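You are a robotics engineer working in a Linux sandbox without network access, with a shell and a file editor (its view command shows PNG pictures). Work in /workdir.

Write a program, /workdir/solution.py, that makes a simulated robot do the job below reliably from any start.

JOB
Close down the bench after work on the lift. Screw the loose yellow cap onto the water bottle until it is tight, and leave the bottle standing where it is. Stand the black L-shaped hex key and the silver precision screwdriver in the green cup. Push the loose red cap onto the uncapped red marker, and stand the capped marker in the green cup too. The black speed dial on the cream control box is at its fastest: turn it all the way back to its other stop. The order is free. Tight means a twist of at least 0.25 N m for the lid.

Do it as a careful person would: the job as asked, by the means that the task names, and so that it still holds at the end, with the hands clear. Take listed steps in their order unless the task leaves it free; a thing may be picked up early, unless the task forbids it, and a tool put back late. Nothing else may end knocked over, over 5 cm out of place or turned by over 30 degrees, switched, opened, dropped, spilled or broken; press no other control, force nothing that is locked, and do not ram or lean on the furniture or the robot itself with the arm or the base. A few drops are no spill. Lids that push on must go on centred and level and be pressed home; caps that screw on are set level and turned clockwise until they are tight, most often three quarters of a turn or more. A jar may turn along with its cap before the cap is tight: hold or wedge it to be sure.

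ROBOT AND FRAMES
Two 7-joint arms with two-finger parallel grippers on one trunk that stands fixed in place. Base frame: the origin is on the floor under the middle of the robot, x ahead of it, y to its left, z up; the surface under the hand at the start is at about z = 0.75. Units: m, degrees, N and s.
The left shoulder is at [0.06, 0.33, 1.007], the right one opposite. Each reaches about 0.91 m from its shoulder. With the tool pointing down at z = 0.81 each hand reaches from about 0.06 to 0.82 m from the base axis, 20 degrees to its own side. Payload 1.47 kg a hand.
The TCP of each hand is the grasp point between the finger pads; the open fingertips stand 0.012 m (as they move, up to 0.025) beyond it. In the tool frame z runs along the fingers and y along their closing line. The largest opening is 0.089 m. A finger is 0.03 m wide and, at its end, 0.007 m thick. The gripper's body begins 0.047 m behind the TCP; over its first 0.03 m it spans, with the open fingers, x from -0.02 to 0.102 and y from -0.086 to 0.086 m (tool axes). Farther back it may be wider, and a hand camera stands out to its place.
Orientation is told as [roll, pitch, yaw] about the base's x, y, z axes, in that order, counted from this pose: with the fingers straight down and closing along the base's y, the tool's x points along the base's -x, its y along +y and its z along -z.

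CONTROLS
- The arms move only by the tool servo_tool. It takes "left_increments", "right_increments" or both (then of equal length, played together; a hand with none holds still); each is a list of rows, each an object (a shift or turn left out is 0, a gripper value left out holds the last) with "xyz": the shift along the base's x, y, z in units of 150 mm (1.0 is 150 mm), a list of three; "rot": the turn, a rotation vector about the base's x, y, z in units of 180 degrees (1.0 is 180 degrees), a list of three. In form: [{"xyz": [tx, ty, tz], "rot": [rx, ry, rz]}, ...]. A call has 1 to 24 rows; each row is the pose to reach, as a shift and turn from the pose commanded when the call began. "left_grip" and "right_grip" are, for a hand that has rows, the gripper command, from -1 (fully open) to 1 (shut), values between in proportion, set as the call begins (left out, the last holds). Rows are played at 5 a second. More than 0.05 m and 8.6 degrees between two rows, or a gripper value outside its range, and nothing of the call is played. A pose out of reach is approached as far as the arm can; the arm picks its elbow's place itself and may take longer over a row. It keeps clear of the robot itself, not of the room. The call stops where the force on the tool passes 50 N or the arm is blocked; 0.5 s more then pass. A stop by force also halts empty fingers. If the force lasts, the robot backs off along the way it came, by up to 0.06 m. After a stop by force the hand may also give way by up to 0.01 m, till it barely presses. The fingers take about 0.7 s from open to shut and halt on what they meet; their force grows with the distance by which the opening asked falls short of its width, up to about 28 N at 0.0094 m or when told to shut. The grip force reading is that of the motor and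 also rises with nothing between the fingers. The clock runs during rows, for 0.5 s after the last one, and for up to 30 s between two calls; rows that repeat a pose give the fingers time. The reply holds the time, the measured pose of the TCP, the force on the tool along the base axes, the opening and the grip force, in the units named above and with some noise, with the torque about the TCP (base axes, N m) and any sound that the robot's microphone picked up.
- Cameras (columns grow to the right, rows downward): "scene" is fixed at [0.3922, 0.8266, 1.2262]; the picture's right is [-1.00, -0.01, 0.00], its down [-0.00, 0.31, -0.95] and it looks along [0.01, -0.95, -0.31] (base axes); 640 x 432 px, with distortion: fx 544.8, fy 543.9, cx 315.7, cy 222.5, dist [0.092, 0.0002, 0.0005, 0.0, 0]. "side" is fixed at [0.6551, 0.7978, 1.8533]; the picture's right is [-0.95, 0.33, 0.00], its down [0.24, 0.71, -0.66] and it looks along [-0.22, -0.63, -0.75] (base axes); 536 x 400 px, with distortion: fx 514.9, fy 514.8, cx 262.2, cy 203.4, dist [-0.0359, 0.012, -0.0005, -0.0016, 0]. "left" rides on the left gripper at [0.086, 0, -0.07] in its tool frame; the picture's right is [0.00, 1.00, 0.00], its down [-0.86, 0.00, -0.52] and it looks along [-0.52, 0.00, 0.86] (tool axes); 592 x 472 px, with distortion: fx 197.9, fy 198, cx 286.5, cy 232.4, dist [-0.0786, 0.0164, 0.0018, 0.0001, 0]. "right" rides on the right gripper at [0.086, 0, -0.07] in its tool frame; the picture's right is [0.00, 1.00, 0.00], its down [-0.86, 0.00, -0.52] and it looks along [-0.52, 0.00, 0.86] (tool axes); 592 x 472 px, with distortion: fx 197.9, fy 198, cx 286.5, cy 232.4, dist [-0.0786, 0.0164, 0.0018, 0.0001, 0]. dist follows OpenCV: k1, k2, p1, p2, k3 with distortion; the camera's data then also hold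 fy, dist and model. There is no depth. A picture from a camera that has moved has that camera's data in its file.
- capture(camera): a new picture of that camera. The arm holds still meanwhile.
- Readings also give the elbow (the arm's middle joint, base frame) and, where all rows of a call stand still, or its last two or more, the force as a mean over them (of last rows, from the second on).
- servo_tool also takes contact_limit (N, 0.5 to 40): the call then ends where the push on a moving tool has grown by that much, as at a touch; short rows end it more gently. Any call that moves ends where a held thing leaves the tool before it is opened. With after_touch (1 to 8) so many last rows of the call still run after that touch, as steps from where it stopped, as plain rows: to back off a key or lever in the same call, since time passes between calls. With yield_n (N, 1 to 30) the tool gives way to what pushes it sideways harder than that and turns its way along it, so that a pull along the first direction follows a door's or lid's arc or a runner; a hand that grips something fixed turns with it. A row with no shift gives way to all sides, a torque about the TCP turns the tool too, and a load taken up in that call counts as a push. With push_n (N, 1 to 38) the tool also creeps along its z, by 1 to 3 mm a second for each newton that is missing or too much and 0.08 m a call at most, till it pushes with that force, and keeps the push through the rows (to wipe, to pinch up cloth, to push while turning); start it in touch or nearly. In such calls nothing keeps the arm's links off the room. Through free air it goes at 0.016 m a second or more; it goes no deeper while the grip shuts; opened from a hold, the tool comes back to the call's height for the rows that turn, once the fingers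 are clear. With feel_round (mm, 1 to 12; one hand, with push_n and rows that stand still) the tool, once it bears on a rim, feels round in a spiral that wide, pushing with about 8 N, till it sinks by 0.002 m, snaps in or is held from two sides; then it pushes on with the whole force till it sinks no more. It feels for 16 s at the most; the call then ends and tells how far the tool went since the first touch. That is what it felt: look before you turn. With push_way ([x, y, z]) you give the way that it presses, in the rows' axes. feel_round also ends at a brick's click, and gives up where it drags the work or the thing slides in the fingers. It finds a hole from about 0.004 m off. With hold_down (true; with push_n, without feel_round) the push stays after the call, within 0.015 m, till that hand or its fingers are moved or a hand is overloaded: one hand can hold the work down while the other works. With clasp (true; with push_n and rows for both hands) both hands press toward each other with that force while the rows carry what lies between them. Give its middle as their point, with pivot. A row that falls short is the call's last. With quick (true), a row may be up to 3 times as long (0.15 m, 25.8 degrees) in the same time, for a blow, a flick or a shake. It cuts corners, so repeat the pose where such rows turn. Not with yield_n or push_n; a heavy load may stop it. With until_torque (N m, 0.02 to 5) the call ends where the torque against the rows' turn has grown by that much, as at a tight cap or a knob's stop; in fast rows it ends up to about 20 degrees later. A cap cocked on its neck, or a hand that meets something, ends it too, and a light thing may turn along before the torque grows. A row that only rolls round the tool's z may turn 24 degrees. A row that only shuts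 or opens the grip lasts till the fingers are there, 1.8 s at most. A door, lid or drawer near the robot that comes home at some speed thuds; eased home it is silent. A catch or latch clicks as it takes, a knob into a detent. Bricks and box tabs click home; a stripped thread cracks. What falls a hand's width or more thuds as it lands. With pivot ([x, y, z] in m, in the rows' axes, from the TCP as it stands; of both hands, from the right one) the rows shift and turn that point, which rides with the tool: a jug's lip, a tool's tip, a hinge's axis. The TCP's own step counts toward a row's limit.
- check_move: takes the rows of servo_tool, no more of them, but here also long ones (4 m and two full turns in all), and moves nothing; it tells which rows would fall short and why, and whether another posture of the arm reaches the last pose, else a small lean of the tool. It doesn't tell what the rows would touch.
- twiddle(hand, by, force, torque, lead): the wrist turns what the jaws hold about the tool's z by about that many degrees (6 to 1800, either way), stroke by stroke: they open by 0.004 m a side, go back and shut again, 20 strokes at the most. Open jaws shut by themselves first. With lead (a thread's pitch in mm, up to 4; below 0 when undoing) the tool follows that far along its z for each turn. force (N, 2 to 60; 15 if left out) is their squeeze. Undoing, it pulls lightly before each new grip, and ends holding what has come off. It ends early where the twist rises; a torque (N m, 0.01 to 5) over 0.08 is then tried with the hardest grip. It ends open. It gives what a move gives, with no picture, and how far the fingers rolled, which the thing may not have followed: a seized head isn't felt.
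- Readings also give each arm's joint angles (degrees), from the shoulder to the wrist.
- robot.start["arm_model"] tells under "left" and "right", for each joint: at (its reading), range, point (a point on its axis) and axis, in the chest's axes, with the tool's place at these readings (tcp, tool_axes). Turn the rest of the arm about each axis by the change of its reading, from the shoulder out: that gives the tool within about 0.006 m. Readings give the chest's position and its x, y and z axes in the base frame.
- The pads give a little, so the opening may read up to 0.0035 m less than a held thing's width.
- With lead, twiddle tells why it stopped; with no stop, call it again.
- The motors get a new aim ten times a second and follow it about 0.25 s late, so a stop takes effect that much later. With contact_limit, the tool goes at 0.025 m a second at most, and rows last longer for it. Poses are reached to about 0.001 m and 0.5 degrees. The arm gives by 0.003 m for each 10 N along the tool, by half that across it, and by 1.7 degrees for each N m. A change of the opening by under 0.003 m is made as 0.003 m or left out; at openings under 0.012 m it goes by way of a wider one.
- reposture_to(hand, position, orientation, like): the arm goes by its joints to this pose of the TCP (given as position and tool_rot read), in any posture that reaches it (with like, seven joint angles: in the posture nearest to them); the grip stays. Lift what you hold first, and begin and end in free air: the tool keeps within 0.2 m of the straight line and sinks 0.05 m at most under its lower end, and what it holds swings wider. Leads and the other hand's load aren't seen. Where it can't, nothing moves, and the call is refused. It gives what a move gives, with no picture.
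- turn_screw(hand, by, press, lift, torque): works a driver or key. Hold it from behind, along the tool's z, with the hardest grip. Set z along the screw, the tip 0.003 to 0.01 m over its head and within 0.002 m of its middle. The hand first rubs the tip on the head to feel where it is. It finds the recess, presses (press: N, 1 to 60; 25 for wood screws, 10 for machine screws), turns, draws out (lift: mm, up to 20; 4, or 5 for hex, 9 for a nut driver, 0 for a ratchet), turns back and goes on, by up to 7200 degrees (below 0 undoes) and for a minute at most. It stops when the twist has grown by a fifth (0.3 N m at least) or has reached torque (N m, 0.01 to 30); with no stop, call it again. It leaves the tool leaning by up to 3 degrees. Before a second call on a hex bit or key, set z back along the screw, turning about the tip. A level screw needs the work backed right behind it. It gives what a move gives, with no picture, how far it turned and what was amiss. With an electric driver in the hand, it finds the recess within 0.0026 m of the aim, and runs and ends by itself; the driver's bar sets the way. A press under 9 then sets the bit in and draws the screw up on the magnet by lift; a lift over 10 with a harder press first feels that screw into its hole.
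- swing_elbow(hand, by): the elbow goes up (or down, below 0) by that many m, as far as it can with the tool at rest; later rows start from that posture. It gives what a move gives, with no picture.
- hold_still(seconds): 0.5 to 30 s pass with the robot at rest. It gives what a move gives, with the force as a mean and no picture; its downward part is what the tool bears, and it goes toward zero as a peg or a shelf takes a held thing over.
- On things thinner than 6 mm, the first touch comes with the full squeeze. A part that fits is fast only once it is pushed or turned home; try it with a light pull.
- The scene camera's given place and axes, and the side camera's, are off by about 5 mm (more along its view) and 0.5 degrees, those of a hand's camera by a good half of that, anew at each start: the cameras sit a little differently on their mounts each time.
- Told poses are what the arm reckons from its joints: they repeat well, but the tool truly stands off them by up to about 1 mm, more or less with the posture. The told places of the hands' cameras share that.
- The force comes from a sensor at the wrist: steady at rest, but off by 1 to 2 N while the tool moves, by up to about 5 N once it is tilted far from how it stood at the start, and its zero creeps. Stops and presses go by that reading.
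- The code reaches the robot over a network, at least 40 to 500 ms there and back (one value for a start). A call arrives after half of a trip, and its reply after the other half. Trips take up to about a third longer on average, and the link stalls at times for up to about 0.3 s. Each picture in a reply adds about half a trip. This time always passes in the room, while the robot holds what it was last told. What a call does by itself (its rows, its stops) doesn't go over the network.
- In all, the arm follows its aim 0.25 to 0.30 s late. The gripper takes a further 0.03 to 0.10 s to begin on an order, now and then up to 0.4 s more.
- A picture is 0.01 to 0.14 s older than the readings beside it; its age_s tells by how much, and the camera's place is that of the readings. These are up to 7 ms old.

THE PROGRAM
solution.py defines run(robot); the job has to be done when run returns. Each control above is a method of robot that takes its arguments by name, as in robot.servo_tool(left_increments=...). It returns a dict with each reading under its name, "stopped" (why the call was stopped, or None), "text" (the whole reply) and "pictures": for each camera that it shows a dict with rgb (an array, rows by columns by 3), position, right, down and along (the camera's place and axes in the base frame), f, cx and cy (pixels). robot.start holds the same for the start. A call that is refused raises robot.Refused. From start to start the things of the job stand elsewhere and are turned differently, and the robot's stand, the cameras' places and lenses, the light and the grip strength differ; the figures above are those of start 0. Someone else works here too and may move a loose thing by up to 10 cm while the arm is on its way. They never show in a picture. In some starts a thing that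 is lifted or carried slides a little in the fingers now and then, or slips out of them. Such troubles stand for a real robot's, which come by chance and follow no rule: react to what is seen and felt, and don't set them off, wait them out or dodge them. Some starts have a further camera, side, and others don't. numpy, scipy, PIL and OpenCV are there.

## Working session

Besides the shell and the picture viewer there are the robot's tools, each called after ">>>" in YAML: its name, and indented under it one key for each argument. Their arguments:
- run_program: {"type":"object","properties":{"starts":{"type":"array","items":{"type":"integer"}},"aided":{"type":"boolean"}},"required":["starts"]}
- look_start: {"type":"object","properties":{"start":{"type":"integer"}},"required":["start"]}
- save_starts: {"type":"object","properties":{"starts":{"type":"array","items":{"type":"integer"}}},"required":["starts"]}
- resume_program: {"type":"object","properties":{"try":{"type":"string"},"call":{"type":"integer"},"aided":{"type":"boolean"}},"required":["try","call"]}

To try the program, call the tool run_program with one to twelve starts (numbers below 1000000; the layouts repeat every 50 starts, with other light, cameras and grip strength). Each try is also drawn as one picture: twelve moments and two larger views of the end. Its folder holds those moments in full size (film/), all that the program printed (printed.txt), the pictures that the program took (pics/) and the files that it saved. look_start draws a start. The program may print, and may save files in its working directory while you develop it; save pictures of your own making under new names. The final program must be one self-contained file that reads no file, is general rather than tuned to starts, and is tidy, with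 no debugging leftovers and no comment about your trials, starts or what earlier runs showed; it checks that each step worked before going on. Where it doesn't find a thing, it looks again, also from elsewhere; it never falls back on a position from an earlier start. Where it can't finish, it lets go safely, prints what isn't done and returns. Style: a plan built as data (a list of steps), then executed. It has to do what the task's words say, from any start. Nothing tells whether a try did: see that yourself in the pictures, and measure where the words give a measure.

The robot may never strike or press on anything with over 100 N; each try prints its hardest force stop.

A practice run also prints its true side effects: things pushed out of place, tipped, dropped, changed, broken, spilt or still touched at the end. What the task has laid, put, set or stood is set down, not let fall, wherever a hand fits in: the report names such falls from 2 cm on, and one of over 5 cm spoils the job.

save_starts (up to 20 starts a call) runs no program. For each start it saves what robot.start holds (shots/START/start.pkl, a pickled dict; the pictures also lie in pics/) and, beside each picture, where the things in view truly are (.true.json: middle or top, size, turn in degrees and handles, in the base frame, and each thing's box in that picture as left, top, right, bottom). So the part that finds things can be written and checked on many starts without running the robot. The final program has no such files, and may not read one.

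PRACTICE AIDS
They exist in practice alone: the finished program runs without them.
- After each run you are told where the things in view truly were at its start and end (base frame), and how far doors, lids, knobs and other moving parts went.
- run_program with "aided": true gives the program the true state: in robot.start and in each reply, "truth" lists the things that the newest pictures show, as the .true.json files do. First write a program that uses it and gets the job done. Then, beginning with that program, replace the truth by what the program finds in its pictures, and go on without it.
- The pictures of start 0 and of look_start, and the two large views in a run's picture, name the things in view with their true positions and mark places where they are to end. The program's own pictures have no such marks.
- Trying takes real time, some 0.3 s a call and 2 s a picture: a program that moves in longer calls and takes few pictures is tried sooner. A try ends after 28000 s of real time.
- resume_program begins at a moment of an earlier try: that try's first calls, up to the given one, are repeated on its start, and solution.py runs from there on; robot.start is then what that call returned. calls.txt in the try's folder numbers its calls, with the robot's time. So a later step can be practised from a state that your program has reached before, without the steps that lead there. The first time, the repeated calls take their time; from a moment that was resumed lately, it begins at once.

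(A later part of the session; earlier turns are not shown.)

```bash
cd /workdir; ls; wc -l src/*; cat src/a_geometry.py src/b_shapes.py
```

```text
dev
pics
runs
shots
solution.py
src
start0
  214 src/a_geometry.py
   98 src/b_shapes.py
  377 src/c_vision.py
  173 src/d_motion.py
  219 src/e_bench.py
  148 src/f_handling.py
  463 src/g_job.py
 1692 total
"""Closes down the bench: caps the bottle and the marker, fills the cup, turns the dial back."""
import copy
import itertools
from dataclasses import dataclass

import cv2
import numpy as np
from scipy import ndimage
from scipy.optimize import least_squares
from scipy.spatial import cKDTree
from scipy.spatial.transform import Rotation

HANDS = ("left", "right")
OTHER = {"left": "right", "right": "left"}
SIDE = {"left": 1.0, "right": -1.0}
X, Y, Z = np.eye(3)
TABLE = 0.75
FULL_OPEN = 0.089


class Trouble(Exception):
    """A step did not work; the plan may try it again."""


# ---------------------------------------------------------------- poses (4 x 4, often stacked)

def unit(v):
    v = np.asarray(v, float)
    return v / np.maximum(np.linalg.norm(v, axis=-1, keepdims=True), 1e-12)


def heading(degrees):
    a = np.radians(degrees)
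    return np.stack([np.cos(a), np.sin(a), np.zeros_like(a)], -1)


def bearing(v):
    return np.degrees(np.arctan2(v[..., 1], v[..., 0]))


def pose(position=(0.0, 0.0, 0.0), rotation=np.eye(3)):
    position, rotation = np.asarray(position, float), np.asarray(rotation, float)
    T = np.zeros(np.broadcast_shapes(position.shape[:-1], rotation.shape[:-2]) + (4, 4))
    T[..., :3, :3], T[..., :3, 3], T[..., 3, 3] = rotation, position, 1.0
    return T


def turn(axis, degrees):
    vector = np.radians(np.asarray(degrees, float))[..., None] * np.asarray(axis, float)
    return pose(rotation=Rotation.from_rotvec(vector).as_matrix())


def frame(origin, z, x):
    """The pose at origin with its z axis along z and its x axis as near to x as can be."""
    z, x = np.broadcast_arrays(unit(z), np.asarray(x, float))
    y = unit(np.cross(z, x))
    return pose(origin, np.stack([np.cross(y, z), y, z], -1))


def shifted(T, by):
    return pose(by) @ T


def turned(T, point, axis, degrees):
    return pose(point) @ turn(axis, degrees) @ pose(-np.asarray(point)) @ T


def apply(T, points):
    return np.asarray(points, float) @ np.swapaxes(T[..., :3, :3], -1, -2) + T[..., None, :3, 3]


def at(T, point):
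    return T[..., :3, :3] @ np.asarray(point, float) + T[..., :3, 3]


def difference(A, B):
    """The shift and the rotation vector that lead from pose A to pose B."""
    spin = B[..., :3, :3] @ np.swapaxes(A[..., :3, :3], -1, -2)
    return B[..., :3, 3] - A[..., :3, 3], Rotation.from_matrix(spin).as_rotvec()


def between(A, B, step=0.04, angle=7.5):
    """Evenly spaced poses from A (left out) to B."""
    shift, spin = difference(A, B)
    n = int(max(1, np.ceil(np.linalg.norm(shift) / step), np.ceil(np.degrees(np.linalg.norm(spin)) / angle)))
    part = np.arange(1, n + 1)[:, None] / n
    return pose(A[:3, 3] + part * shift, Rotation.from_rotvec(part * spin).as_matrix() @ A[:3, :3])


FINGERS_DOWN = np.diag([-1.0, 1.0, -1.0])


def reading_to_pose(position, angles):
    return pose(position, Rotation.from_euler("xyz", angles, degrees=True).as_matrix() @ FINGERS_DOWN)


def pose_to_reading(T):
    angles = Rotation.from_matrix(T[:3, :3] @ FINGERS_DOWN).as_euler("xyz", degrees=True)
    return T[:3, 3].tolist(), angles.tolist()


def tool(position, camera_side, lean=0.0):
    """A tool pose with its camera toward that bearing and its fingers leaning that far toward it."""
    return pose(position) @ turn(Z, camera_side) @ turn(Y, -np.asarray(lean, float)) @ frame([0, 0, 0], -Z, X)


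# ---------------------------------------------------------------- the robot's shape and reach

def fingertip(opening):
    """How far the fingertips stand beyond the TCP; the linkage swings them out as it shuts."""
    return np.sqrt(0.055 ** 2 - (opening / 2 - 0.009) ** 2) - 0.0299


def finger_corners(opening):
    return np.array([(x, s * (opening / 2 + y), fingertip(opening))
                     for x in (-0.015, 0.015) for s in (-1, 1) for y in (0.0, 0.007)])


def gripper_spheres(opening):
    """Spheres (x, y, z, radius) in the tool frame that fill the hand."""
    tip, half = fingertip(opening), opening / 2
    spheres = [(0.088, 0, -0.078, 0.022), (0.06, 0, -0.105, 0.013), (-0.048, 0, -0.105, 0.024),
               (0, 0, -0.069, 0.025), (0, 0, -0.165, 0.047), (0, 0, -0.205, 0.045), (0, 0, -0.247, 0.05)]
    for s in (-1, 1):
        for x in (-0.011, 0.0, 0.011):
            spheres += [(x, s * (half + 0.0035), tip - 0.004, 0.0045), (x, s * (half + 0.005), tip - 0.016, 0.006),
                        (x, s * (half + 0.006), tip - 0.03, 0.007)]
        spheres += [(0, s * (half + 0.006), tip - 0.046, 0.013), (0, s * (half + 0.029), tip - 0.063, 0.012),
                    (0, s * (half / 2 + 0.036), tip / 2 - 0.076, 0.012), (0, s * 0.03, -0.069, 0.025),
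                    (0, s * 0.02, -0.095, 0.034), (0, s * 0.011, -0.127, 0.04)]
    return np.array(spheres)


def moved_spheres(T, spheres):
    centres = apply(T, spheres[:, :3])
    return np.concatenate([centres, np.broadcast_to(spheres[:, 3:], centres.shape[:-1] + (1,))], -1)


class Arm:
    """Kinematics of one arm; joint vectors are in radians and come in stacks."""

    def __init__(self, start, hand):
        model = start["arm_model"][hand]
        chest = np.array(start["chest position"])
        self.zero = np.radians(model["at"])
        self.low, self.high = np.radians(model["range"]).T
        self.points = np.array(model["point"]) + chest
        self.axes = unit(model["axis"])
        self.cross = np.array([np.cross(np.eye(3), axis) for axis in self.axes])
        self.tcp = frame(np.array(model["tcp"]) + chest, model["tool_axes"][2], model["tool_axes"][0])
        self.shoulder = self.points[0]

    def forward(self, q):
        """The tool poses, and a point on and the direction of each joint's axis."""
        R, t = np.broadcast_to(np.eye(3), (len(q), 3, 3)), np.zeros((len(q), 3))
        points, axes = [], []
        for j, K in enumerate(self.cross):
            points.append(R @ self.points[j] + t)
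            axes.append(R @ self.axes[j])
            angle = (q[:, j] - self.zero[j])[:, None, None]
            R = R @ (np.eye(3) + np.sin(angle) * K + (1 - np.cos(angle)) * (K @ K))
            t = points[-1] - R @ self.points[j]
        return pose(t, R) @ self.tcp, np.stack(points, 1), np.stack(axes, 1)

    def approach(self, q, goals, rounds):
        """Least-norm steps toward the goals, as the servo takes them; also gives what is left."""
        for k in range(rounds + 1):
            T, points, axes = self.forward(q)
            shift, spin = difference(T, goals)
            error = np.hstack([shift, 0.3 * spin])
            if k < rounds:
                J = np.concatenate([np.cross(axes, T[:, None, :3, 3] - points), 0.3 * axes], 2)
                gram = np.swapaxes(J, 1, 2) @ J + 2e-4 * np.eye(6)
                step = (J @ np.linalg.solve(gram, error[..., None]))[..., 0]
                q = q + step * np.minimum(1.0, 0.35 / np.maximum(np.abs(step).max(1, keepdims=True), 1e-9))
        return q, np.linalg.norm(error, axis=1)

    def solve(self, goals):
        """Elbow-up postures for the goals, and how comfortable they are (below zero: not usable)."""
        wrist = goals[:, :3, 3] - 0.25 * goals[:, :3, 2] - self.shoulder
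        q = np.tile(np.radians([0.0, 0, 0, 110, 0, 70, 0]), (len(goals), 1))
        q[:, 0] = np.arctan2(wrist[:, 1], wrist[:, 0]) * self.axes[0, 2]
        for _ in range(3):
            T, _, axes = self.forward(q)
            x, want = T[:, :3, 0], goals[:, :3, 0]
            q[:, 6] += np.arctan2(np.sum(np.cross(x, want) * axes[:, 6], 1), np.sum(x * want, 1))
            q, error = self.approach(q, goals, 6)
        q[:, 6] = (q[:, 6] + np.pi) % (2 * np.pi) - np.pi
        return q, np.where(error < 0.001, self.comfort(q), -1.0)

    def comfort(self, q):
        """The least angle left to a joint's end, or to an elbow or wrist that is straight or folded up."""
        low = np.maximum(self.low + np.radians(5), np.radians([-180, -180, -180, 32, -180, 8, -180]))
        high = np.minimum(self.high - np.radians(5), np.radians([180, 180, 180, 160, 180, 140, 180]))
        return np.minimum(q - low, high - q).min(-1)

    def follow(self, q, path):
        """The postures that the servo passes along a path from q, or None if it would not get through."""
        postures, q = [], q[None]
        for goal in path:
            q, error = self.approach(q, goal[None], 3)
            if error[0] > 0.002 or np.minimum(q - self.low, self.high - q).min() < np.radians(3):
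                return None
            postures.append(q[0])
        return np.array(postures)

    def link_spheres(self, q):
        """Spheres round the forearm and the upper arm."""
        _, points, _ = self.forward(q)
        shoulder, elbow, wrist = points[:, 1], points[:, 3], points[:, 5]
        centres = [wrist + (elbow - wrist) * part for part in np.linspace(0, 1, 7)]
        centres += [elbow + (shoulder - elbow) * part for part in (0.25, 0.5, 0.75)]
        radii = np.array([0.055, 0.06, 0.065, 0.07, 0.07, 0.07, 0.07, 0.07, 0.07, 0.07])
        return np.concatenate([np.stack(centres, 1), np.broadcast_to(radii[:, None], (len(q), len(radii), 1))], -1)


# ---------------------------------------------------------------- what the things look like

@dataclass
class Part:
    """A convex piece of a thing: its colour cue, the points of its outline and spheres that fill it."""
    cue: str
    outline: np.ndarray
    spheres: np.ndarray


def drum(cue, low, high, radius, top_radius=None, place=np.eye(4), hollow=False):
    top_radius = radius if top_radius is None else top_radius
    circle = heading(np.arange(0.0, 360.0, 15.0 if radius < 0.02 else 7.5))
    rings = np.linspace((low, radius), (high, top_radius), 2 + int((high - low) / 0.005))
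    wall = circle * rings[:, None, 1:] + Z * rings[:, None, :1]
    if hollow:
        spheres = np.pad(wall.reshape(-1, 3), ((0, 0), (0, 1)))
    elif radius < 0.01:
        inset = np.minimum(rings[:, 1] * 0.8, (high - low) / 2)
        spheres = np.pad(np.stack([np.clip(rings[:, 0], low + inset, high - inset), rings[:, 1]], 1), ((0, 0), (2, 0)))
    else:
        spheres = np.pad(np.concatenate([wall[:, ::2] * (k, k, 1) for k in (0.3, 0.65, 1.0)], 1).reshape(-1, 3),
                         ((0, 0), (0, 1)))
    return Part(cue, apply(place, wall[[0, -1]].reshape(-1, 3)), moved_spheres(place, spheres))


def block(cue, xs, ys, zs):
    lattice = [np.linspace(a, b, 2 + int((b - a) / 0.007)) for a, b in (xs, ys, zs)]
    return Part(cue, np.array(list(itertools.product(xs, ys, zs))), np.array(list(itertools.product(*lattice, [0.0]))))


@dataclass
class Shape:
    """A thing in its own frame, z along its axis. Parts without a cue are solid but are not compared."""
    parts: list
    rests: list             # the poses in which it can rest on the bench at the origin
    least_match: float = 0.5
    round: bool = True

    def __post_init__(self):
        self.outline = np.concatenate([part.outline for part in self.parts])
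        self.spheres = np.concatenate([part.spheres for part in self.parts])
        self.middle = (self.outline.min(0) + self.outline.max(0)) / 2
        self.cues = sorted({part.cue for part in self.parts} - {"", "clear"})

    def has_heading(self, T):
        return not self.round or abs(T[2, 2]) < 0.9


def lying(radius, side=Y):
    return frame((0, 0, TABLE + radius), X, side)


UPRIGHT = pose((0, 0, TABLE))
CUP_HEIGHT, CUP_FLOOR, CUP_FOOT, CUP_RIM = 0.1, 0.003, 0.027, 0.0365
BOTTLE_RADIUS, BOTTLE_HEIGHT = 0.032, 0.213
LID_RADIUS, LID_HEIGHT, LID_SEAT = 0.016, 0.013, 0.2035
PEN_RADIUS, BARREL_END, NECK_END, MARKER_LENGTH, CAP_LENGTH = 0.009, 0.089, 0.108, 0.118, 0.046
KEY_LENGTH, KEY_ARM, KEY_RADIUS = 0.0925, 0.0335, 0.0028
DRIVER_LENGTH, DRIVER_RADIUS = 0.166, 0.0085
PANEL, KEY_TOP, DIAL_TOP, DIAL_WIDTH, DIAL_SWING = 0.045, 0.0535, 0.065, 0.007, 35.0

BARREL = [drum("red", 0.0, 0.009, PEN_RADIUS), drum("pale", 0.009, 0.059, PEN_RADIUS),
          drum("red", 0.059, 0.064, PEN_RADIUS), drum("pale", 0.064, BARREL_END, PEN_RADIUS)]
NIB = [drum("red", BARREL_END, NECK_END, 0.006), drum("red", NECK_END, MARKER_LENGTH, 0.0018)]
BOTTLE = [drum("", 0.0, 0.135, BOTTLE_RADIUS), drum("", 0.135, 0.196, BOTTLE_RADIUS, 0.013),
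          drum("label", 0.02, 0.145, BOTTLE_RADIUS - 0.002)]
NECK = [drum("yellow", 0.1965, 0.2015, 0.016), drum("clear", 0.2015, BOTTLE_HEIGHT, 0.0135)]
STOP_BUTTON = pose((0.0598, 0, 0))

SHAPES = {
    "cup": Shape([drum("green", 0.0, CUP_HEIGHT, CUP_FOOT, CUP_RIM, hollow=True)], [UPRIGHT], 0.6),
    "bottle": Shape(BOTTLE + NECK, [UPRIGHT], 0.22),
    "neck": Shape(NECK, [UPRIGHT], 0.3),
    "closed bottle": Shape(BOTTLE + [drum("yellow", 0.1965, LID_SEAT + LID_HEIGHT, LID_RADIUS)], [UPRIGHT], 0.4),
    "box": Shape([block("", (-0.02, 0.103), (-0.028, 0.148), (0.0, PANEL)),
                  block("", (-0.001, 0.027), (0.113, 0.128), (PANEL, 0.056)),
                  block("", (0.023, 0.041), (0.033, 0.051), (PANEL, KEY_TOP)),
                  block("yellow", (-0.0063, 0.0117), (0.033, 0.051), (PANEL, KEY_TOP)),
                  block("blue", (-0.0063, 0.0117), (0.0666, 0.0846), (PANEL, KEY_TOP)),
                  block("green", (0.023, 0.041), (0.0666, 0.0846), (PANEL, KEY_TOP)),
                  drum("yellow", PANEL - 0.0005, PANEL, 0.0225, place=STOP_BUTTON),
                  drum("red", PANEL, 0.065, 0.0075, place=STOP_BUTTON),
                  drum("red", 0.065, 0.075, 0.0175, 0.016, place=STOP_BUTTON),
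                  drum("", 0.075, 0.082, 0.016, 0.01, place=STOP_BUTTON)], [UPRIGHT], 0.35, round=False),
    "lid": Shape([drum("yellow", 0.0, LID_HEIGHT, LID_RADIUS)], [UPRIGHT]),
    "cap": Shape([drum("red", 0.0, CAP_LENGTH, PEN_RADIUS)], [UPRIGHT, lying(PEN_RADIUS)]),
    "marker": Shape(BARREL + NIB, [lying(PEN_RADIUS)], 0.42),
    "capped marker": Shape(BARREL + [drum("red", BARREL_END, BARREL_END + CAP_LENGTH, PEN_RADIUS)],
                           [lying(PEN_RADIUS)], 0.42),
    "key": Shape([drum("steel", 0.003, KEY_LENGTH, KEY_RADIUS),
                  drum("steel", 0.003, KEY_ARM, KEY_RADIUS, place=turn(Y, 90.0))],
                 [lying(KEY_RADIUS), lying(KEY_RADIUS, -Y)], 0.55, round=False),
    "screwdriver": Shape([drum("steel", 0.0, 0.107, DRIVER_RADIUS), drum("steel", 0.107, 0.138, DRIVER_RADIUS, 0.003),
                          drum("steel", 0.138, DRIVER_LENGTH, 0.0012)], [lying(0.0088)], 0.58),
}
```

```bash
cd /workdir; cat src/c_vision.py
```

```text
# ---------------------------------------------------------------- pictures

BENCH = (0.2, 0.92, -0.62, 0.62)        # the part of the bench that is searched: x from, to, y from, to
WOOD = np.array([1.1, 1.0, 0.78])       # the hue of the bench top, to which each picture is balanced
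GREY_CUES = ("pale", "label", "steel", "clutter")


def ramp(value, zero, one):
    return np.clip((value - zero) / (one - zero), 0.0, 1.0).astype(np.float32)


def through_lens(picture, points):
    """Pixels of points that are given in the camera's own axes."""
    depth = np.maximum(points[..., 2], 0.005)
    x, y = np.clip(points[..., 0] / depth, -3, 3), np.clip(points[..., 1] / depth, -3, 3)
    k1, k2, p1, p2, k3 = picture.get("dist", np.zeros(5))
    r2 = x * x + y * y
    radial = 1 + r2 * (k1 + r2 * (k2 + r2 * k3))
    u = x * radial + 2 * p1 * x * y + p2 * (r2 + 2 * x * x)
    v = y * radial + p1 * (r2 + 2 * y * y) + 2 * p2 * x * y
    fx, fy = picture["f"], picture.get("fy", picture["f"])
    return np.stack([fx * u + picture["cx"] - 0.5, fy * v + picture["cy"] - 0.5], -1)


def told_camera(picture):
    return frame(picture["position"], picture["along"], picture["right"])


def sample(image, pixels):
    return ndimage.map_coordinates(image, [pixels[..., 1], pixels[..., 0]], order=1)


def paint(canvas, pixels, value):
    hull = cv2.convexHull(np.round(np.clip(pixels, -4000, 4000) * 16).astype(np.int32))
    cv2.fillConvexPoly(canvas, hull, value, shift=4)


# Edges of a finger's outline: from, to (x, y outward of the pad, z from the tip) and which way is outside.
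FINGER_EDGES = np.array([[(0.009, 0.0007, 0), (-0.009, 0.0007, 0), (0, -1, 1)],
                         [(-0.0157, 0.0007, -0.006), (-0.0157, 0.0007, -0.028), (-1, -1, 0)],
                         [(0.016, 0.007, -0.004), (0.016, 0.007, -0.010), (0, 1, 0)],
                         [(0.016, 0.008, -0.021), (0.016, 0.008, -0.032), (0, 1, 0)],
                         [(0.014, 0.0037, 0), (0.014, 0.0057, 0), (0, 0, 1)]])


def find_mount(pictures, mount, opening):
    """Corrects a hand camera's place in the tool frame by where its pictures show the open fingers."""
    start, end, outward = np.swapaxes(FINGER_EDGES, 0, 1)
    edge = np.linspace(start, end, 8) + (0, opening / 2, fingertip(opening))
    points, along, outward = (np.concatenate([a, a * (1, -1, 1)]).reshape(-1, 3)
                              for a in np.broadcast_arrays(edge, unit(end - start), outward))

    def pixels(shift, nudge=0.0):
        return through_lens(pictures[0], (points + nudge - mount[:3, 3] - shift[..., None, :]) @ mount[:3, :3])

    zero = np.zeros(3)
    normal = unit(pixels(zero, 1e-4 * along) - pixels(zero))[:, ::-1] * (1, -1)
    normal *= np.sign(np.sum(normal * (pixels(zero, 1e-4 * outward) - pixels(zero)), 1))[:, None]
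    grey = np.max([picture["rgb"].mean(2) for picture in pictures], 0)
    shifts = np.array(list(itertools.product(np.arange(-0.01, 0.0101, 0.001), repeat=3)))
    tried = pixels(shifts)
    contrast = sample(np.sqrt(grey), tried + 1.5 * normal) - sample(np.sqrt(grey), tried - 1.5 * normal)
    shift = shifts[contrast.sum(1).argmax()]
    across = np.arange(-3, 3.01, 0.25)
    for _ in range(2):
        profile = sample(grey, pixels(shift)[:, None] + across[:, None] * normal[:, None])
        dark, light = profile[:, :3].mean(1, keepdims=True), profile[:, -3:].mean(1, keepdims=True)
        covered = np.clip((light - profile) / np.maximum(light - dark, 1), 0, 1).sum(1, keepdims=True)
        found = pixels(shift) + (across[0] + 0.25 * (covered - 0.5)) * normal
        sharp = (light - dark)[:, 0] > 30
        shift = least_squares(lambda s: np.r_[np.sum((pixels(s) - found) * normal, 1) * sharp / 0.3, s / 0.004],
                              shift, loss="soft_l1", x_scale=1e-3).x
    return shifted(mount, shift)


def gripper_outlines(opening):
    """Convex pieces, in the tool frame, that cover what the hand hides from its own camera."""
    tip, half = fingertip(opening), opening / 2
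    sections = [[(0.0, tip), (0.0085, tip), (0.0085, tip - 0.04), (0.0, tip - 0.04)],
                [(0.008, tip - 0.011), (0.0125, tip - 0.011), (0.0125, tip - 0.04), (0.008, tip - 0.04)],
                [(-0.003, tip - 0.04), (0.015, tip - 0.036), (0.043, tip - 0.06), (0.06 - half, -0.09),
                 (0.01 - half, -0.055)]]
    pieces = [np.array([(x, s * (half + y), z) for x in (-width, width) for y, z in section])
              for s in (-1, 1) for section, width in zip(sections, (0.016, 0.01, 0.0155))]
    return pieces + [np.array([(x, s * 0.053, z) for s in (-1, 1) for x, z in
                               ((-0.02, -0.046), (0.023, -0.046), (0.034, -0.08), (0.04, -0.11), (-0.02, -0.11))])]


class View:
    """One picture with its camera's pose, its colour cues and the pixels in which they can be trusted."""

    def __init__(self, picture, camera, wood=WOOD):
        self.picture, self.camera, self.inverse = picture, camera, np.linalg.inv(camera)
        self.rgb = picture["rgb"].astype(np.float32)
        self.seen = np.ones(self.rgb.shape[:2], np.uint8)
        self.backed = self.seen.copy()
        self.wood, self.maps = wood, None

    def project(self, points):
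        return through_lens(self.picture, points @ self.inverse[:3, :3].T + self.inverse[:3, 3])

    def depth(self, points):
        return (points - self.camera[:3, 3]) @ self.camera[:3, 2]

    def cover(self, pieces):
        mask = np.zeros_like(self.seen)
        for piece in pieces:
            if self.depth(piece).max() > 0.01:
                paint(mask, self.project(piece), 1)
        return mask

    def hide(self, pieces, margin=2):
        self.seen = self.seen & (1 - cv2.dilate(self.cover(pieces), np.ones((2 * margin + 1,) * 2, np.uint8)))

    def hiding(self, pieces):
        """A copy of this view in which these pieces are hidden as well."""
        self.cues()
        view = copy.copy(self)
        view.hide(pieces)
        return view

    def back_with(self, top):
        """Notes where the bench top, a convex outline, is the background: grey things stand out only there."""
        picture, (rows, columns) = self.picture, self.seen.shape
        pixels = np.stack(np.meshgrid(np.arange(2.0, columns, 4), np.arange(2.0, rows, 4)), -1)
        lens = np.array([[picture["f"], 0, picture["cx"]], [0, picture.get("fy", picture["f"]), picture["cy"]], Z])
        rays = cv2.undistortPoints(pixels.reshape(-1, 1, 2), lens, np.array(picture.get("dist", np.zeros(5)), float))
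        rays = np.pad(rays[:, 0], ((0, 0), (0, 1)), constant_values=1.0) @ self.camera[:3, :3].T
        spots = self.camera[:3, 3] + rays * ((TABLE - self.camera[2, 3]) / np.minimum(rays[:, 2:], -1e-6))
        backed = lies_within(top, spots, 0.006).reshape(pixels.shape[:2]).astype(np.uint8)
        self.backed = cv2.resize(backed, (columns, rows), interpolation=cv2.INTER_NEAREST)

    def trusted(self, cue):
        return (self.seen & self.backed if cue in GREY_CUES else self.seen).astype(np.float32)

    def at_points(self, cue, points):
        """The cue, or with None the colour, where a grid of points is seen, and how far it is trusted there."""
        pixels = self.project(points).astype(np.float32)
        trusted = cv2.remap(self.trusted(cue), pixels, None, cv2.INTER_LINEAR) * (self.depth(points) > 0.02)
        return cv2.remap(self.cues()[cue] if cue else self.rgb, pixels, None, cv2.INTER_LINEAR), trusted

    def wood_colour(self):
        """The hue of the bench top in this picture, or the one given if little of the bench is seen."""
        colours, seen = self.at_points(None, level_grid((0.33, 0.8, -0.45, 0.5), TABLE, 0.008))
        r, g, b = colours[seen > 0.9].T + 1
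        woody = (r > g) & (g > b) & (r < 1.35 * g) & (b > 0.5 * g) & (r > 1.15 * b) & (g > 50) & (r < 252)
        if woody.sum() > 150:
            return np.array([np.median(r[woody] / g[woody]), 1.0, np.median(b[woody] / g[woody])])
        return self.wood

    def cues(self):
        """For each colour cue, how surely each pixel has it."""
        if self.maps is None:
            self.wood = self.wood_colour()
            r, g, b = np.moveaxis(self.rgb / (self.wood / WOOD).astype(np.float32), 2, 0)
            maps = {"red": ramp((r - g - abs(g - b)) / (r + 15), 0.08, 0.45),
                    "yellow": ramp((b + 8) / (np.minimum(r, g) + 8), 0.68, 0.32) * ramp(r / (g + 1), 0.85, 1.0),
                    "green": ramp((g - np.maximum(r, b)) / (g + 12), 0.04, 0.24),
                    "blue": ramp((b - r) / (b + 25), 0.15, 0.35) * ramp(b / (g + 1), 1.0, 1.15)}
            maps["yellow"] *= ramp(g / (r + 1), 0.5, 0.62)
            plain = 1 - np.max(list(maps.values()), 0)
            glare = ramp(self.rgb[..., 0], 244, 252)
            grey = ramp((b + 6) / (r + 6), 0.79, 0.91) * plain
            woody = np.minimum(plain, 1 - grey * (1 - glare)) * self.seen * (g > 45) + 1e-4
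            light = (g + 1) / (cv2.blur(woody * (g + 1), (41, 41)) / cv2.blur(woody, (41, 41)))
            dark = np.maximum(ramp(light, 0.86, 0.52), ramp(g, 45, 25)) * plain
            maps["pale"] = grey * ramp(light, 0.45, 0.7) * (1 - glare * ramp(self.rgb[..., 2], 250, 238))
            maps["label"] = np.maximum(maps["pale"], maps["green"])
            maps["steel"] = np.maximum(grey * (1 - glare), dark)
            maps["clutter"] = np.max([maps["steel"], maps["pale"], 1 - plain], 0)
            self.maps = maps
        return self.maps


def level_grid(region, height, step):
    x, y = np.meshgrid(np.arange(region[0], region[1], step), np.arange(region[2], region[3], step))
    return np.stack([x, y, np.full_like(x, height)], -1)


def lies_within(outline, points, margin):
    """Which points lie, seen from above, inside a convex counterclockwise outline by that margin."""
    inward = unit(np.roll(outline, -1, 0) - outline)[:, ::-1] * (-1, 1)
    return (points[..., :2] @ inward.T - np.sum(outline * inward, 1)).min(-1) > margin


def pieces_of(name, T):
    return [apply(T, part.outline) for part in SHAPES[name].parts]


# ---------------------------------------------------------------- finding things

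class Patch:
    """The bit of a view round a thing, in which drawings of the thing are compared with the cues."""
    FINE = 4

    def __init__(self, view, shape, T, blur):
        self.view, self.shape, self.blur = view, shape, blur
        points = apply(T, np.concatenate([part.outline for part in shape.parts if part.cue]))
        pixels = view.project(points)
        self.step = int(np.sqrt(np.prod(np.minimum(np.ptp(pixels, axis=0), 400)) / 9000)) + 1
        margin = (3 * blur + 4) * self.step
        self.low = np.maximum(pixels.min(0) - margin, 0).astype(int)
        self.size = ((np.minimum(pixels.max(0) + margin, view.seen.shape[::-1]) - self.low) // self.step).astype(int)
        self.usable = self.size.min() > 6 and view.depth(points).min() > 0.015
        if self.usable:
            self.seen = np.array([self.cut(view.trusted(cue)) for cue in shape.cues]) * (1 - self.draw(T, ["clear"]))
            drawn = self.draw(T, shape.cues)
            reach = np.ones((2 * int(2 * blur + 2) + 1,) * 2, np.uint8)
            self.near = np.array([cv2.dilate((layer > 0).astype(np.uint8), reach) > 0 for layer in drawn])
            self.cues = self.smooth([self.cut(view.cues()[cue]) for cue in shape.cues])
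            whole = [sum(cv2.contourArea(cv2.convexHull(view.project(apply(T, part.outline)).astype(np.float32)))
                         for part in shape.parts if part.cue == cue) for cue in shape.cues]
            self.shares = np.minimum((drawn * self.seen).sum((1, 2)) * self.step ** 2 / np.maximum(whole, 1.0), 1.0)
            self.share = self.shares.mean()
            self.usable = self.share > 0.12

    def cut(self, image):
        (u, v), (w, h) = self.low, self.size * self.step
        return cv2.resize(image[v:v + h, u:u + w], tuple(self.size), interpolation=cv2.INTER_AREA)

    def smooth(self, layers):
        return np.array([cv2.GaussianBlur(layer, (0, 0), self.blur) for layer in layers * self.seen]) * self.near

    def draw(self, T, cues):
        canvas = np.zeros(self.size[::-1] * self.FINE, np.uint8)
        parts = [part for part in self.shape.parts if part.cue in cues]
        eye = at(np.linalg.inv(T), self.view.camera[:3, 3])
        for part in sorted(parts, key=lambda part: -np.linalg.norm(part.outline.mean(0) - eye)):
            pixels = self.view.project(apply(T, part.outline))
            paint(canvas, (pixels - self.low + 0.5) * self.FINE / self.step - 0.5, cues.index(part.cue) + 1)
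        return np.array([cv2.resize((canvas == k + 1).astype(np.float32), tuple(self.size),
                                    interpolation=cv2.INTER_AREA) for k in range(len(cues))])

    def misfit(self, T):
        return (self.smooth(self.draw(T, self.shape.cues)) - self.cues)[self.near]

    def overlaps(self, T):
        """For each cue, what drawing and picture have in common over their union, a pixel's shift allowed."""
        drawn = self.smooth(self.draw(T, self.shape.cues))
        tried = np.array([np.roll(drawn, shift, (1, 2)) for shift in itertools.product((-1, 0, 1), repeat=2)])
        return (np.minimum(tried, self.cues).sum((2, 3)) / (np.maximum(tried, self.cues).sum((2, 3)) + 1e-6)).max(0)


def patches_of(shape, T, views, blur):
    return [patch for patch in (Patch(view, shape, T, blur) for view in views) if patch.usable]


def best_views(shape, T, views, count=3):
    """Those of the views that show most of the thing, and from nearest."""
    def worth(patch):
        return patch.share ** 2 / np.linalg.norm(patch.view.camera[:3, 3] - at(T, shape.middle))
    return [patch.view for patch in sorted(patches_of(shape, T, views, 0.9), key=worth, reverse=True)[:count]]


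def match_of(shape, T, views, blur=0.9):
    """How well the views show every cue of the thing at this pose: 1 is perfect."""
    patches = patches_of(shape, T, views, blur)
    shares = sum((patch.shares for patch in patches), np.zeros(len(shape.cues)))
    overlaps = sum(patch.shares * patch.overlaps(T) for patch in patches) / np.maximum(shares, 0.15)
    return float(np.exp(np.log(overlaps + 1e-3).mean()))


def refine(shape, T, views, shifts, axes=(), about=None, blurs=(3.0, 1.6, 0.8)):
    """Fits a pose to the views; it may move along the shifts and turn round the axes (through about)."""
    about = shape.middle if about is None else about
    lever = max(np.linalg.norm(shape.outline - about, axis=1).max(), 0.02)
    twists = np.array([np.r_[v, 0, 0, 0] for v in shifts] + [np.r_[0, 0, 0, v] / lever for v in axes])

    def moved(amounts):
        twist, centre = amounts @ twists, at(T, about)
        return pose(centre + twist[:3], Rotation.from_rotvec(twist[3:]).as_matrix()) @ pose(-centre) @ T

    for blur in blurs:
        patches = patches_of(shape, T, views, blur)
        if not patches:
            break
        pixel = min(p.step * p.view.depth(at(T, shape.middle)) / p.view.picture["f"] for p in patches)

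        def misfit(amounts):
            return np.concatenate([patch.misfit(moved(amounts * pixel)) for patch in patches])

        J = np.stack([misfit(0.5 * d) - misfit(-0.5 * d) for d in np.eye(len(twists))], 1)
        amounts, gram = np.zeros(len(twists)), J.T @ J + 0.02 * np.eye(len(twists))
        for _ in range(6):
            step = -np.linalg.solve(gram, J.T @ misfit(amounts))
            amounts += step * min(1.0, 2 * blur / max(np.abs(step).max(), 1e-9))
            if np.abs(step).max() < 0.05 * blur:
                break
        T = moved(amounts * pixel)
    return T


def guesses(shape, rest, views, region, count):
    """Likely poses in the region, from plans of the cues that are searched with plans of the thing."""
    step = 0.0025
    centred = shifted(rest, -at(rest, shape.middle) * (1, 1, 0))
    half = int(np.linalg.norm(apply(centred, shape.outline)[:, :2], axis=1).max() / step) + 5
    poses = turn(Z, np.arange(0, 360, 7.5 if shape.has_heading(rest) else 360)) @ centred
    scores = 1.0
    for cue in shape.cues:
        outlines = [part.outline for part in shape.parts if part.cue == cue]
        grid = level_grid(region, apply(rest, np.concatenate(outlines))[:, 2].mean(), step)
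        values, trusted = np.swapaxes([view.at_points(cue, grid) for view in views], 0, 1)
        plan = cv2.GaussianBlur((values * trusted).sum(0) / np.maximum(trusted.sum(0), 0.7), (0, 0), 0.8)
        layers = []
        for T in poses:
            inside = np.zeros((2 * half + 1,) * 2, np.uint8)
            for outline in outlines:
                paint(inside, apply(T, outline)[:, :2] / step + half, 1)
            around = cv2.dilate(inside, np.ones((9, 9), np.uint8)) - cv2.dilate(inside, np.ones((3, 3), np.uint8))
            kernel = (inside / inside.sum() - around / around.sum()).astype(np.float32)
            layers.append(cv2.filter2D(plan, -1, kernel, borderType=cv2.BORDER_CONSTANT))
        scores = scores * np.maximum(layers, 0.0)
    best, found = scores.max(0), []
    while len(found) < count and best.max() > 0.03 ** len(shape.cues):
        row, column = np.unravel_index(best.argmax(), best.shape)
        found.append(shifted(poses[scores[:, row, column].argmax()], grid[row, column] * (1, 1, 0)))
        cv2.circle(best, (int(column), int(row)), 12, 0.0, -1)
    return found


def settle_on_bench(shape, T, views):
    """The resting pose near T that fits the views best, and its match."""
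    views = best_views(shape, T, views)
    T = refine(shape, T, views, (X, Y), (Z,) if shape.has_heading(T) else ())
    return T, match_of(shape, T, views)


def search(name, views, region=BENCH, hints=()):
    """The pose at which the thing rests in the region and how well it matches; None if it is not there."""
    shape = SHAPES[name]
    starts = [T for rest in shape.rests for T in guesses(shape, rest, views, region, 8)]
    starts.sort(key=lambda T: -match_of(shape, T, best_views(shape, T, views), 1.5))
    fits = [settle_on_bench(shape, T, views) for T in list(hints) + starts[:3]]
    T, match = max(fits, key=lambda fit: fit[1], default=(None, 0.0))
    if match > 0.3 and shape.round and shape.has_heading(T):
        reverse = settle_on_bench(shape, turned(T, at(T, shape.spheres[:, :3].mean(0) * 0.85), Z, 180.0), views)
        T, match = max((T, match), reverse, key=lambda fit: fit[1])
    return (T if match >= shape.least_match else None), match


def find_bench_top(views):
    """The convex outline of the bare wood that the views show."""
    grid = level_grid((0.1, 1.2, -1.0, 1.0), TABLE, 0.005)
    clutter, trusted = np.swapaxes([view.at_points("clutter", grid) for view in views], 0, 1)
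    wood = ((clutter < 0.3) & (trusted > 0.9)).any(0).astype(np.uint8)
    labels, count = ndimage.label(cv2.morphologyEx(wood, cv2.MORPH_OPEN, np.ones((7, 7), np.uint8)))
    largest = labels == 1 + np.bincount(labels.ravel(), minlength=2)[1:].argmax()
    hull = cv2.convexHull(grid[largest][:, :2].astype(np.float32))
    return cv2.approxPolyDP(hull, 0.004, True)[:, 0].astype(float)


def find_clutter(views):
    """Points that fill whatever else stands on the bench: the places through which no view sees bare wood."""
    grid = level_grid(BENCH, TABLE, 0.006)
    tops = np.zeros(grid.shape[:2], np.float32)
    for height in np.arange(0.0, 0.22, 0.008):
        clutter, trusted = np.swapaxes([view.at_points("clutter", grid + height * Z) for view in views], 0, 1)
        solid = ((trusted > 0.9).sum(0) >= 3) & (np.where(trusted > 0.9, clutter, 1.0).min(0) > 0.45)
        tops[cv2.morphologyEx(solid.astype(np.uint8), cv2.MORPH_OPEN, np.ones((2, 2), np.uint8)) > 0] = height
    tops = cv2.dilate(tops, np.ones((3, 3), np.uint8))
    return np.concatenate([grid[tops >= height] + height * Z for height in np.arange(0.0155, 0.22, 0.008)])


def dial_angle(box, view):
    """Where the dial's white pointer stands, in degrees from the middle of its swing."""
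    along, across = np.meshgrid(np.linspace(0.004, 0.011, 8), (-0.0027, -0.0005, 0.0005, 0.0027))
    strip = np.stack([along, across, np.full_like(along, DIAL_TOP)], -1).reshape(-1, 3)
    angles = np.arange(-50.0, 50.5, 1.0)
    nudges = np.pad(list(itertools.product(np.arange(-0.0012, 0.0013, 0.0003), repeat=2)), ((0, 0), (0, 1)))
    points = apply(box @ pose(nudges)[:, None] @ turn(Z, angles), strip)
    light = sample(view.rgb.mean(2) * view.seen, view.project(points)).reshape(points.shape[:2] + along.shape)
    contrast = (light[:, :, 1:3].mean(2) - light[:, :, ::3].max(2)).mean(-1)
    contrast = (contrast * np.exp(-np.sum(nudges ** 2, 1) / 0.003 ** 2)[:, None]).max(0)
    return angles[contrast.argmax()] if contrast.max() > 12 else None
```

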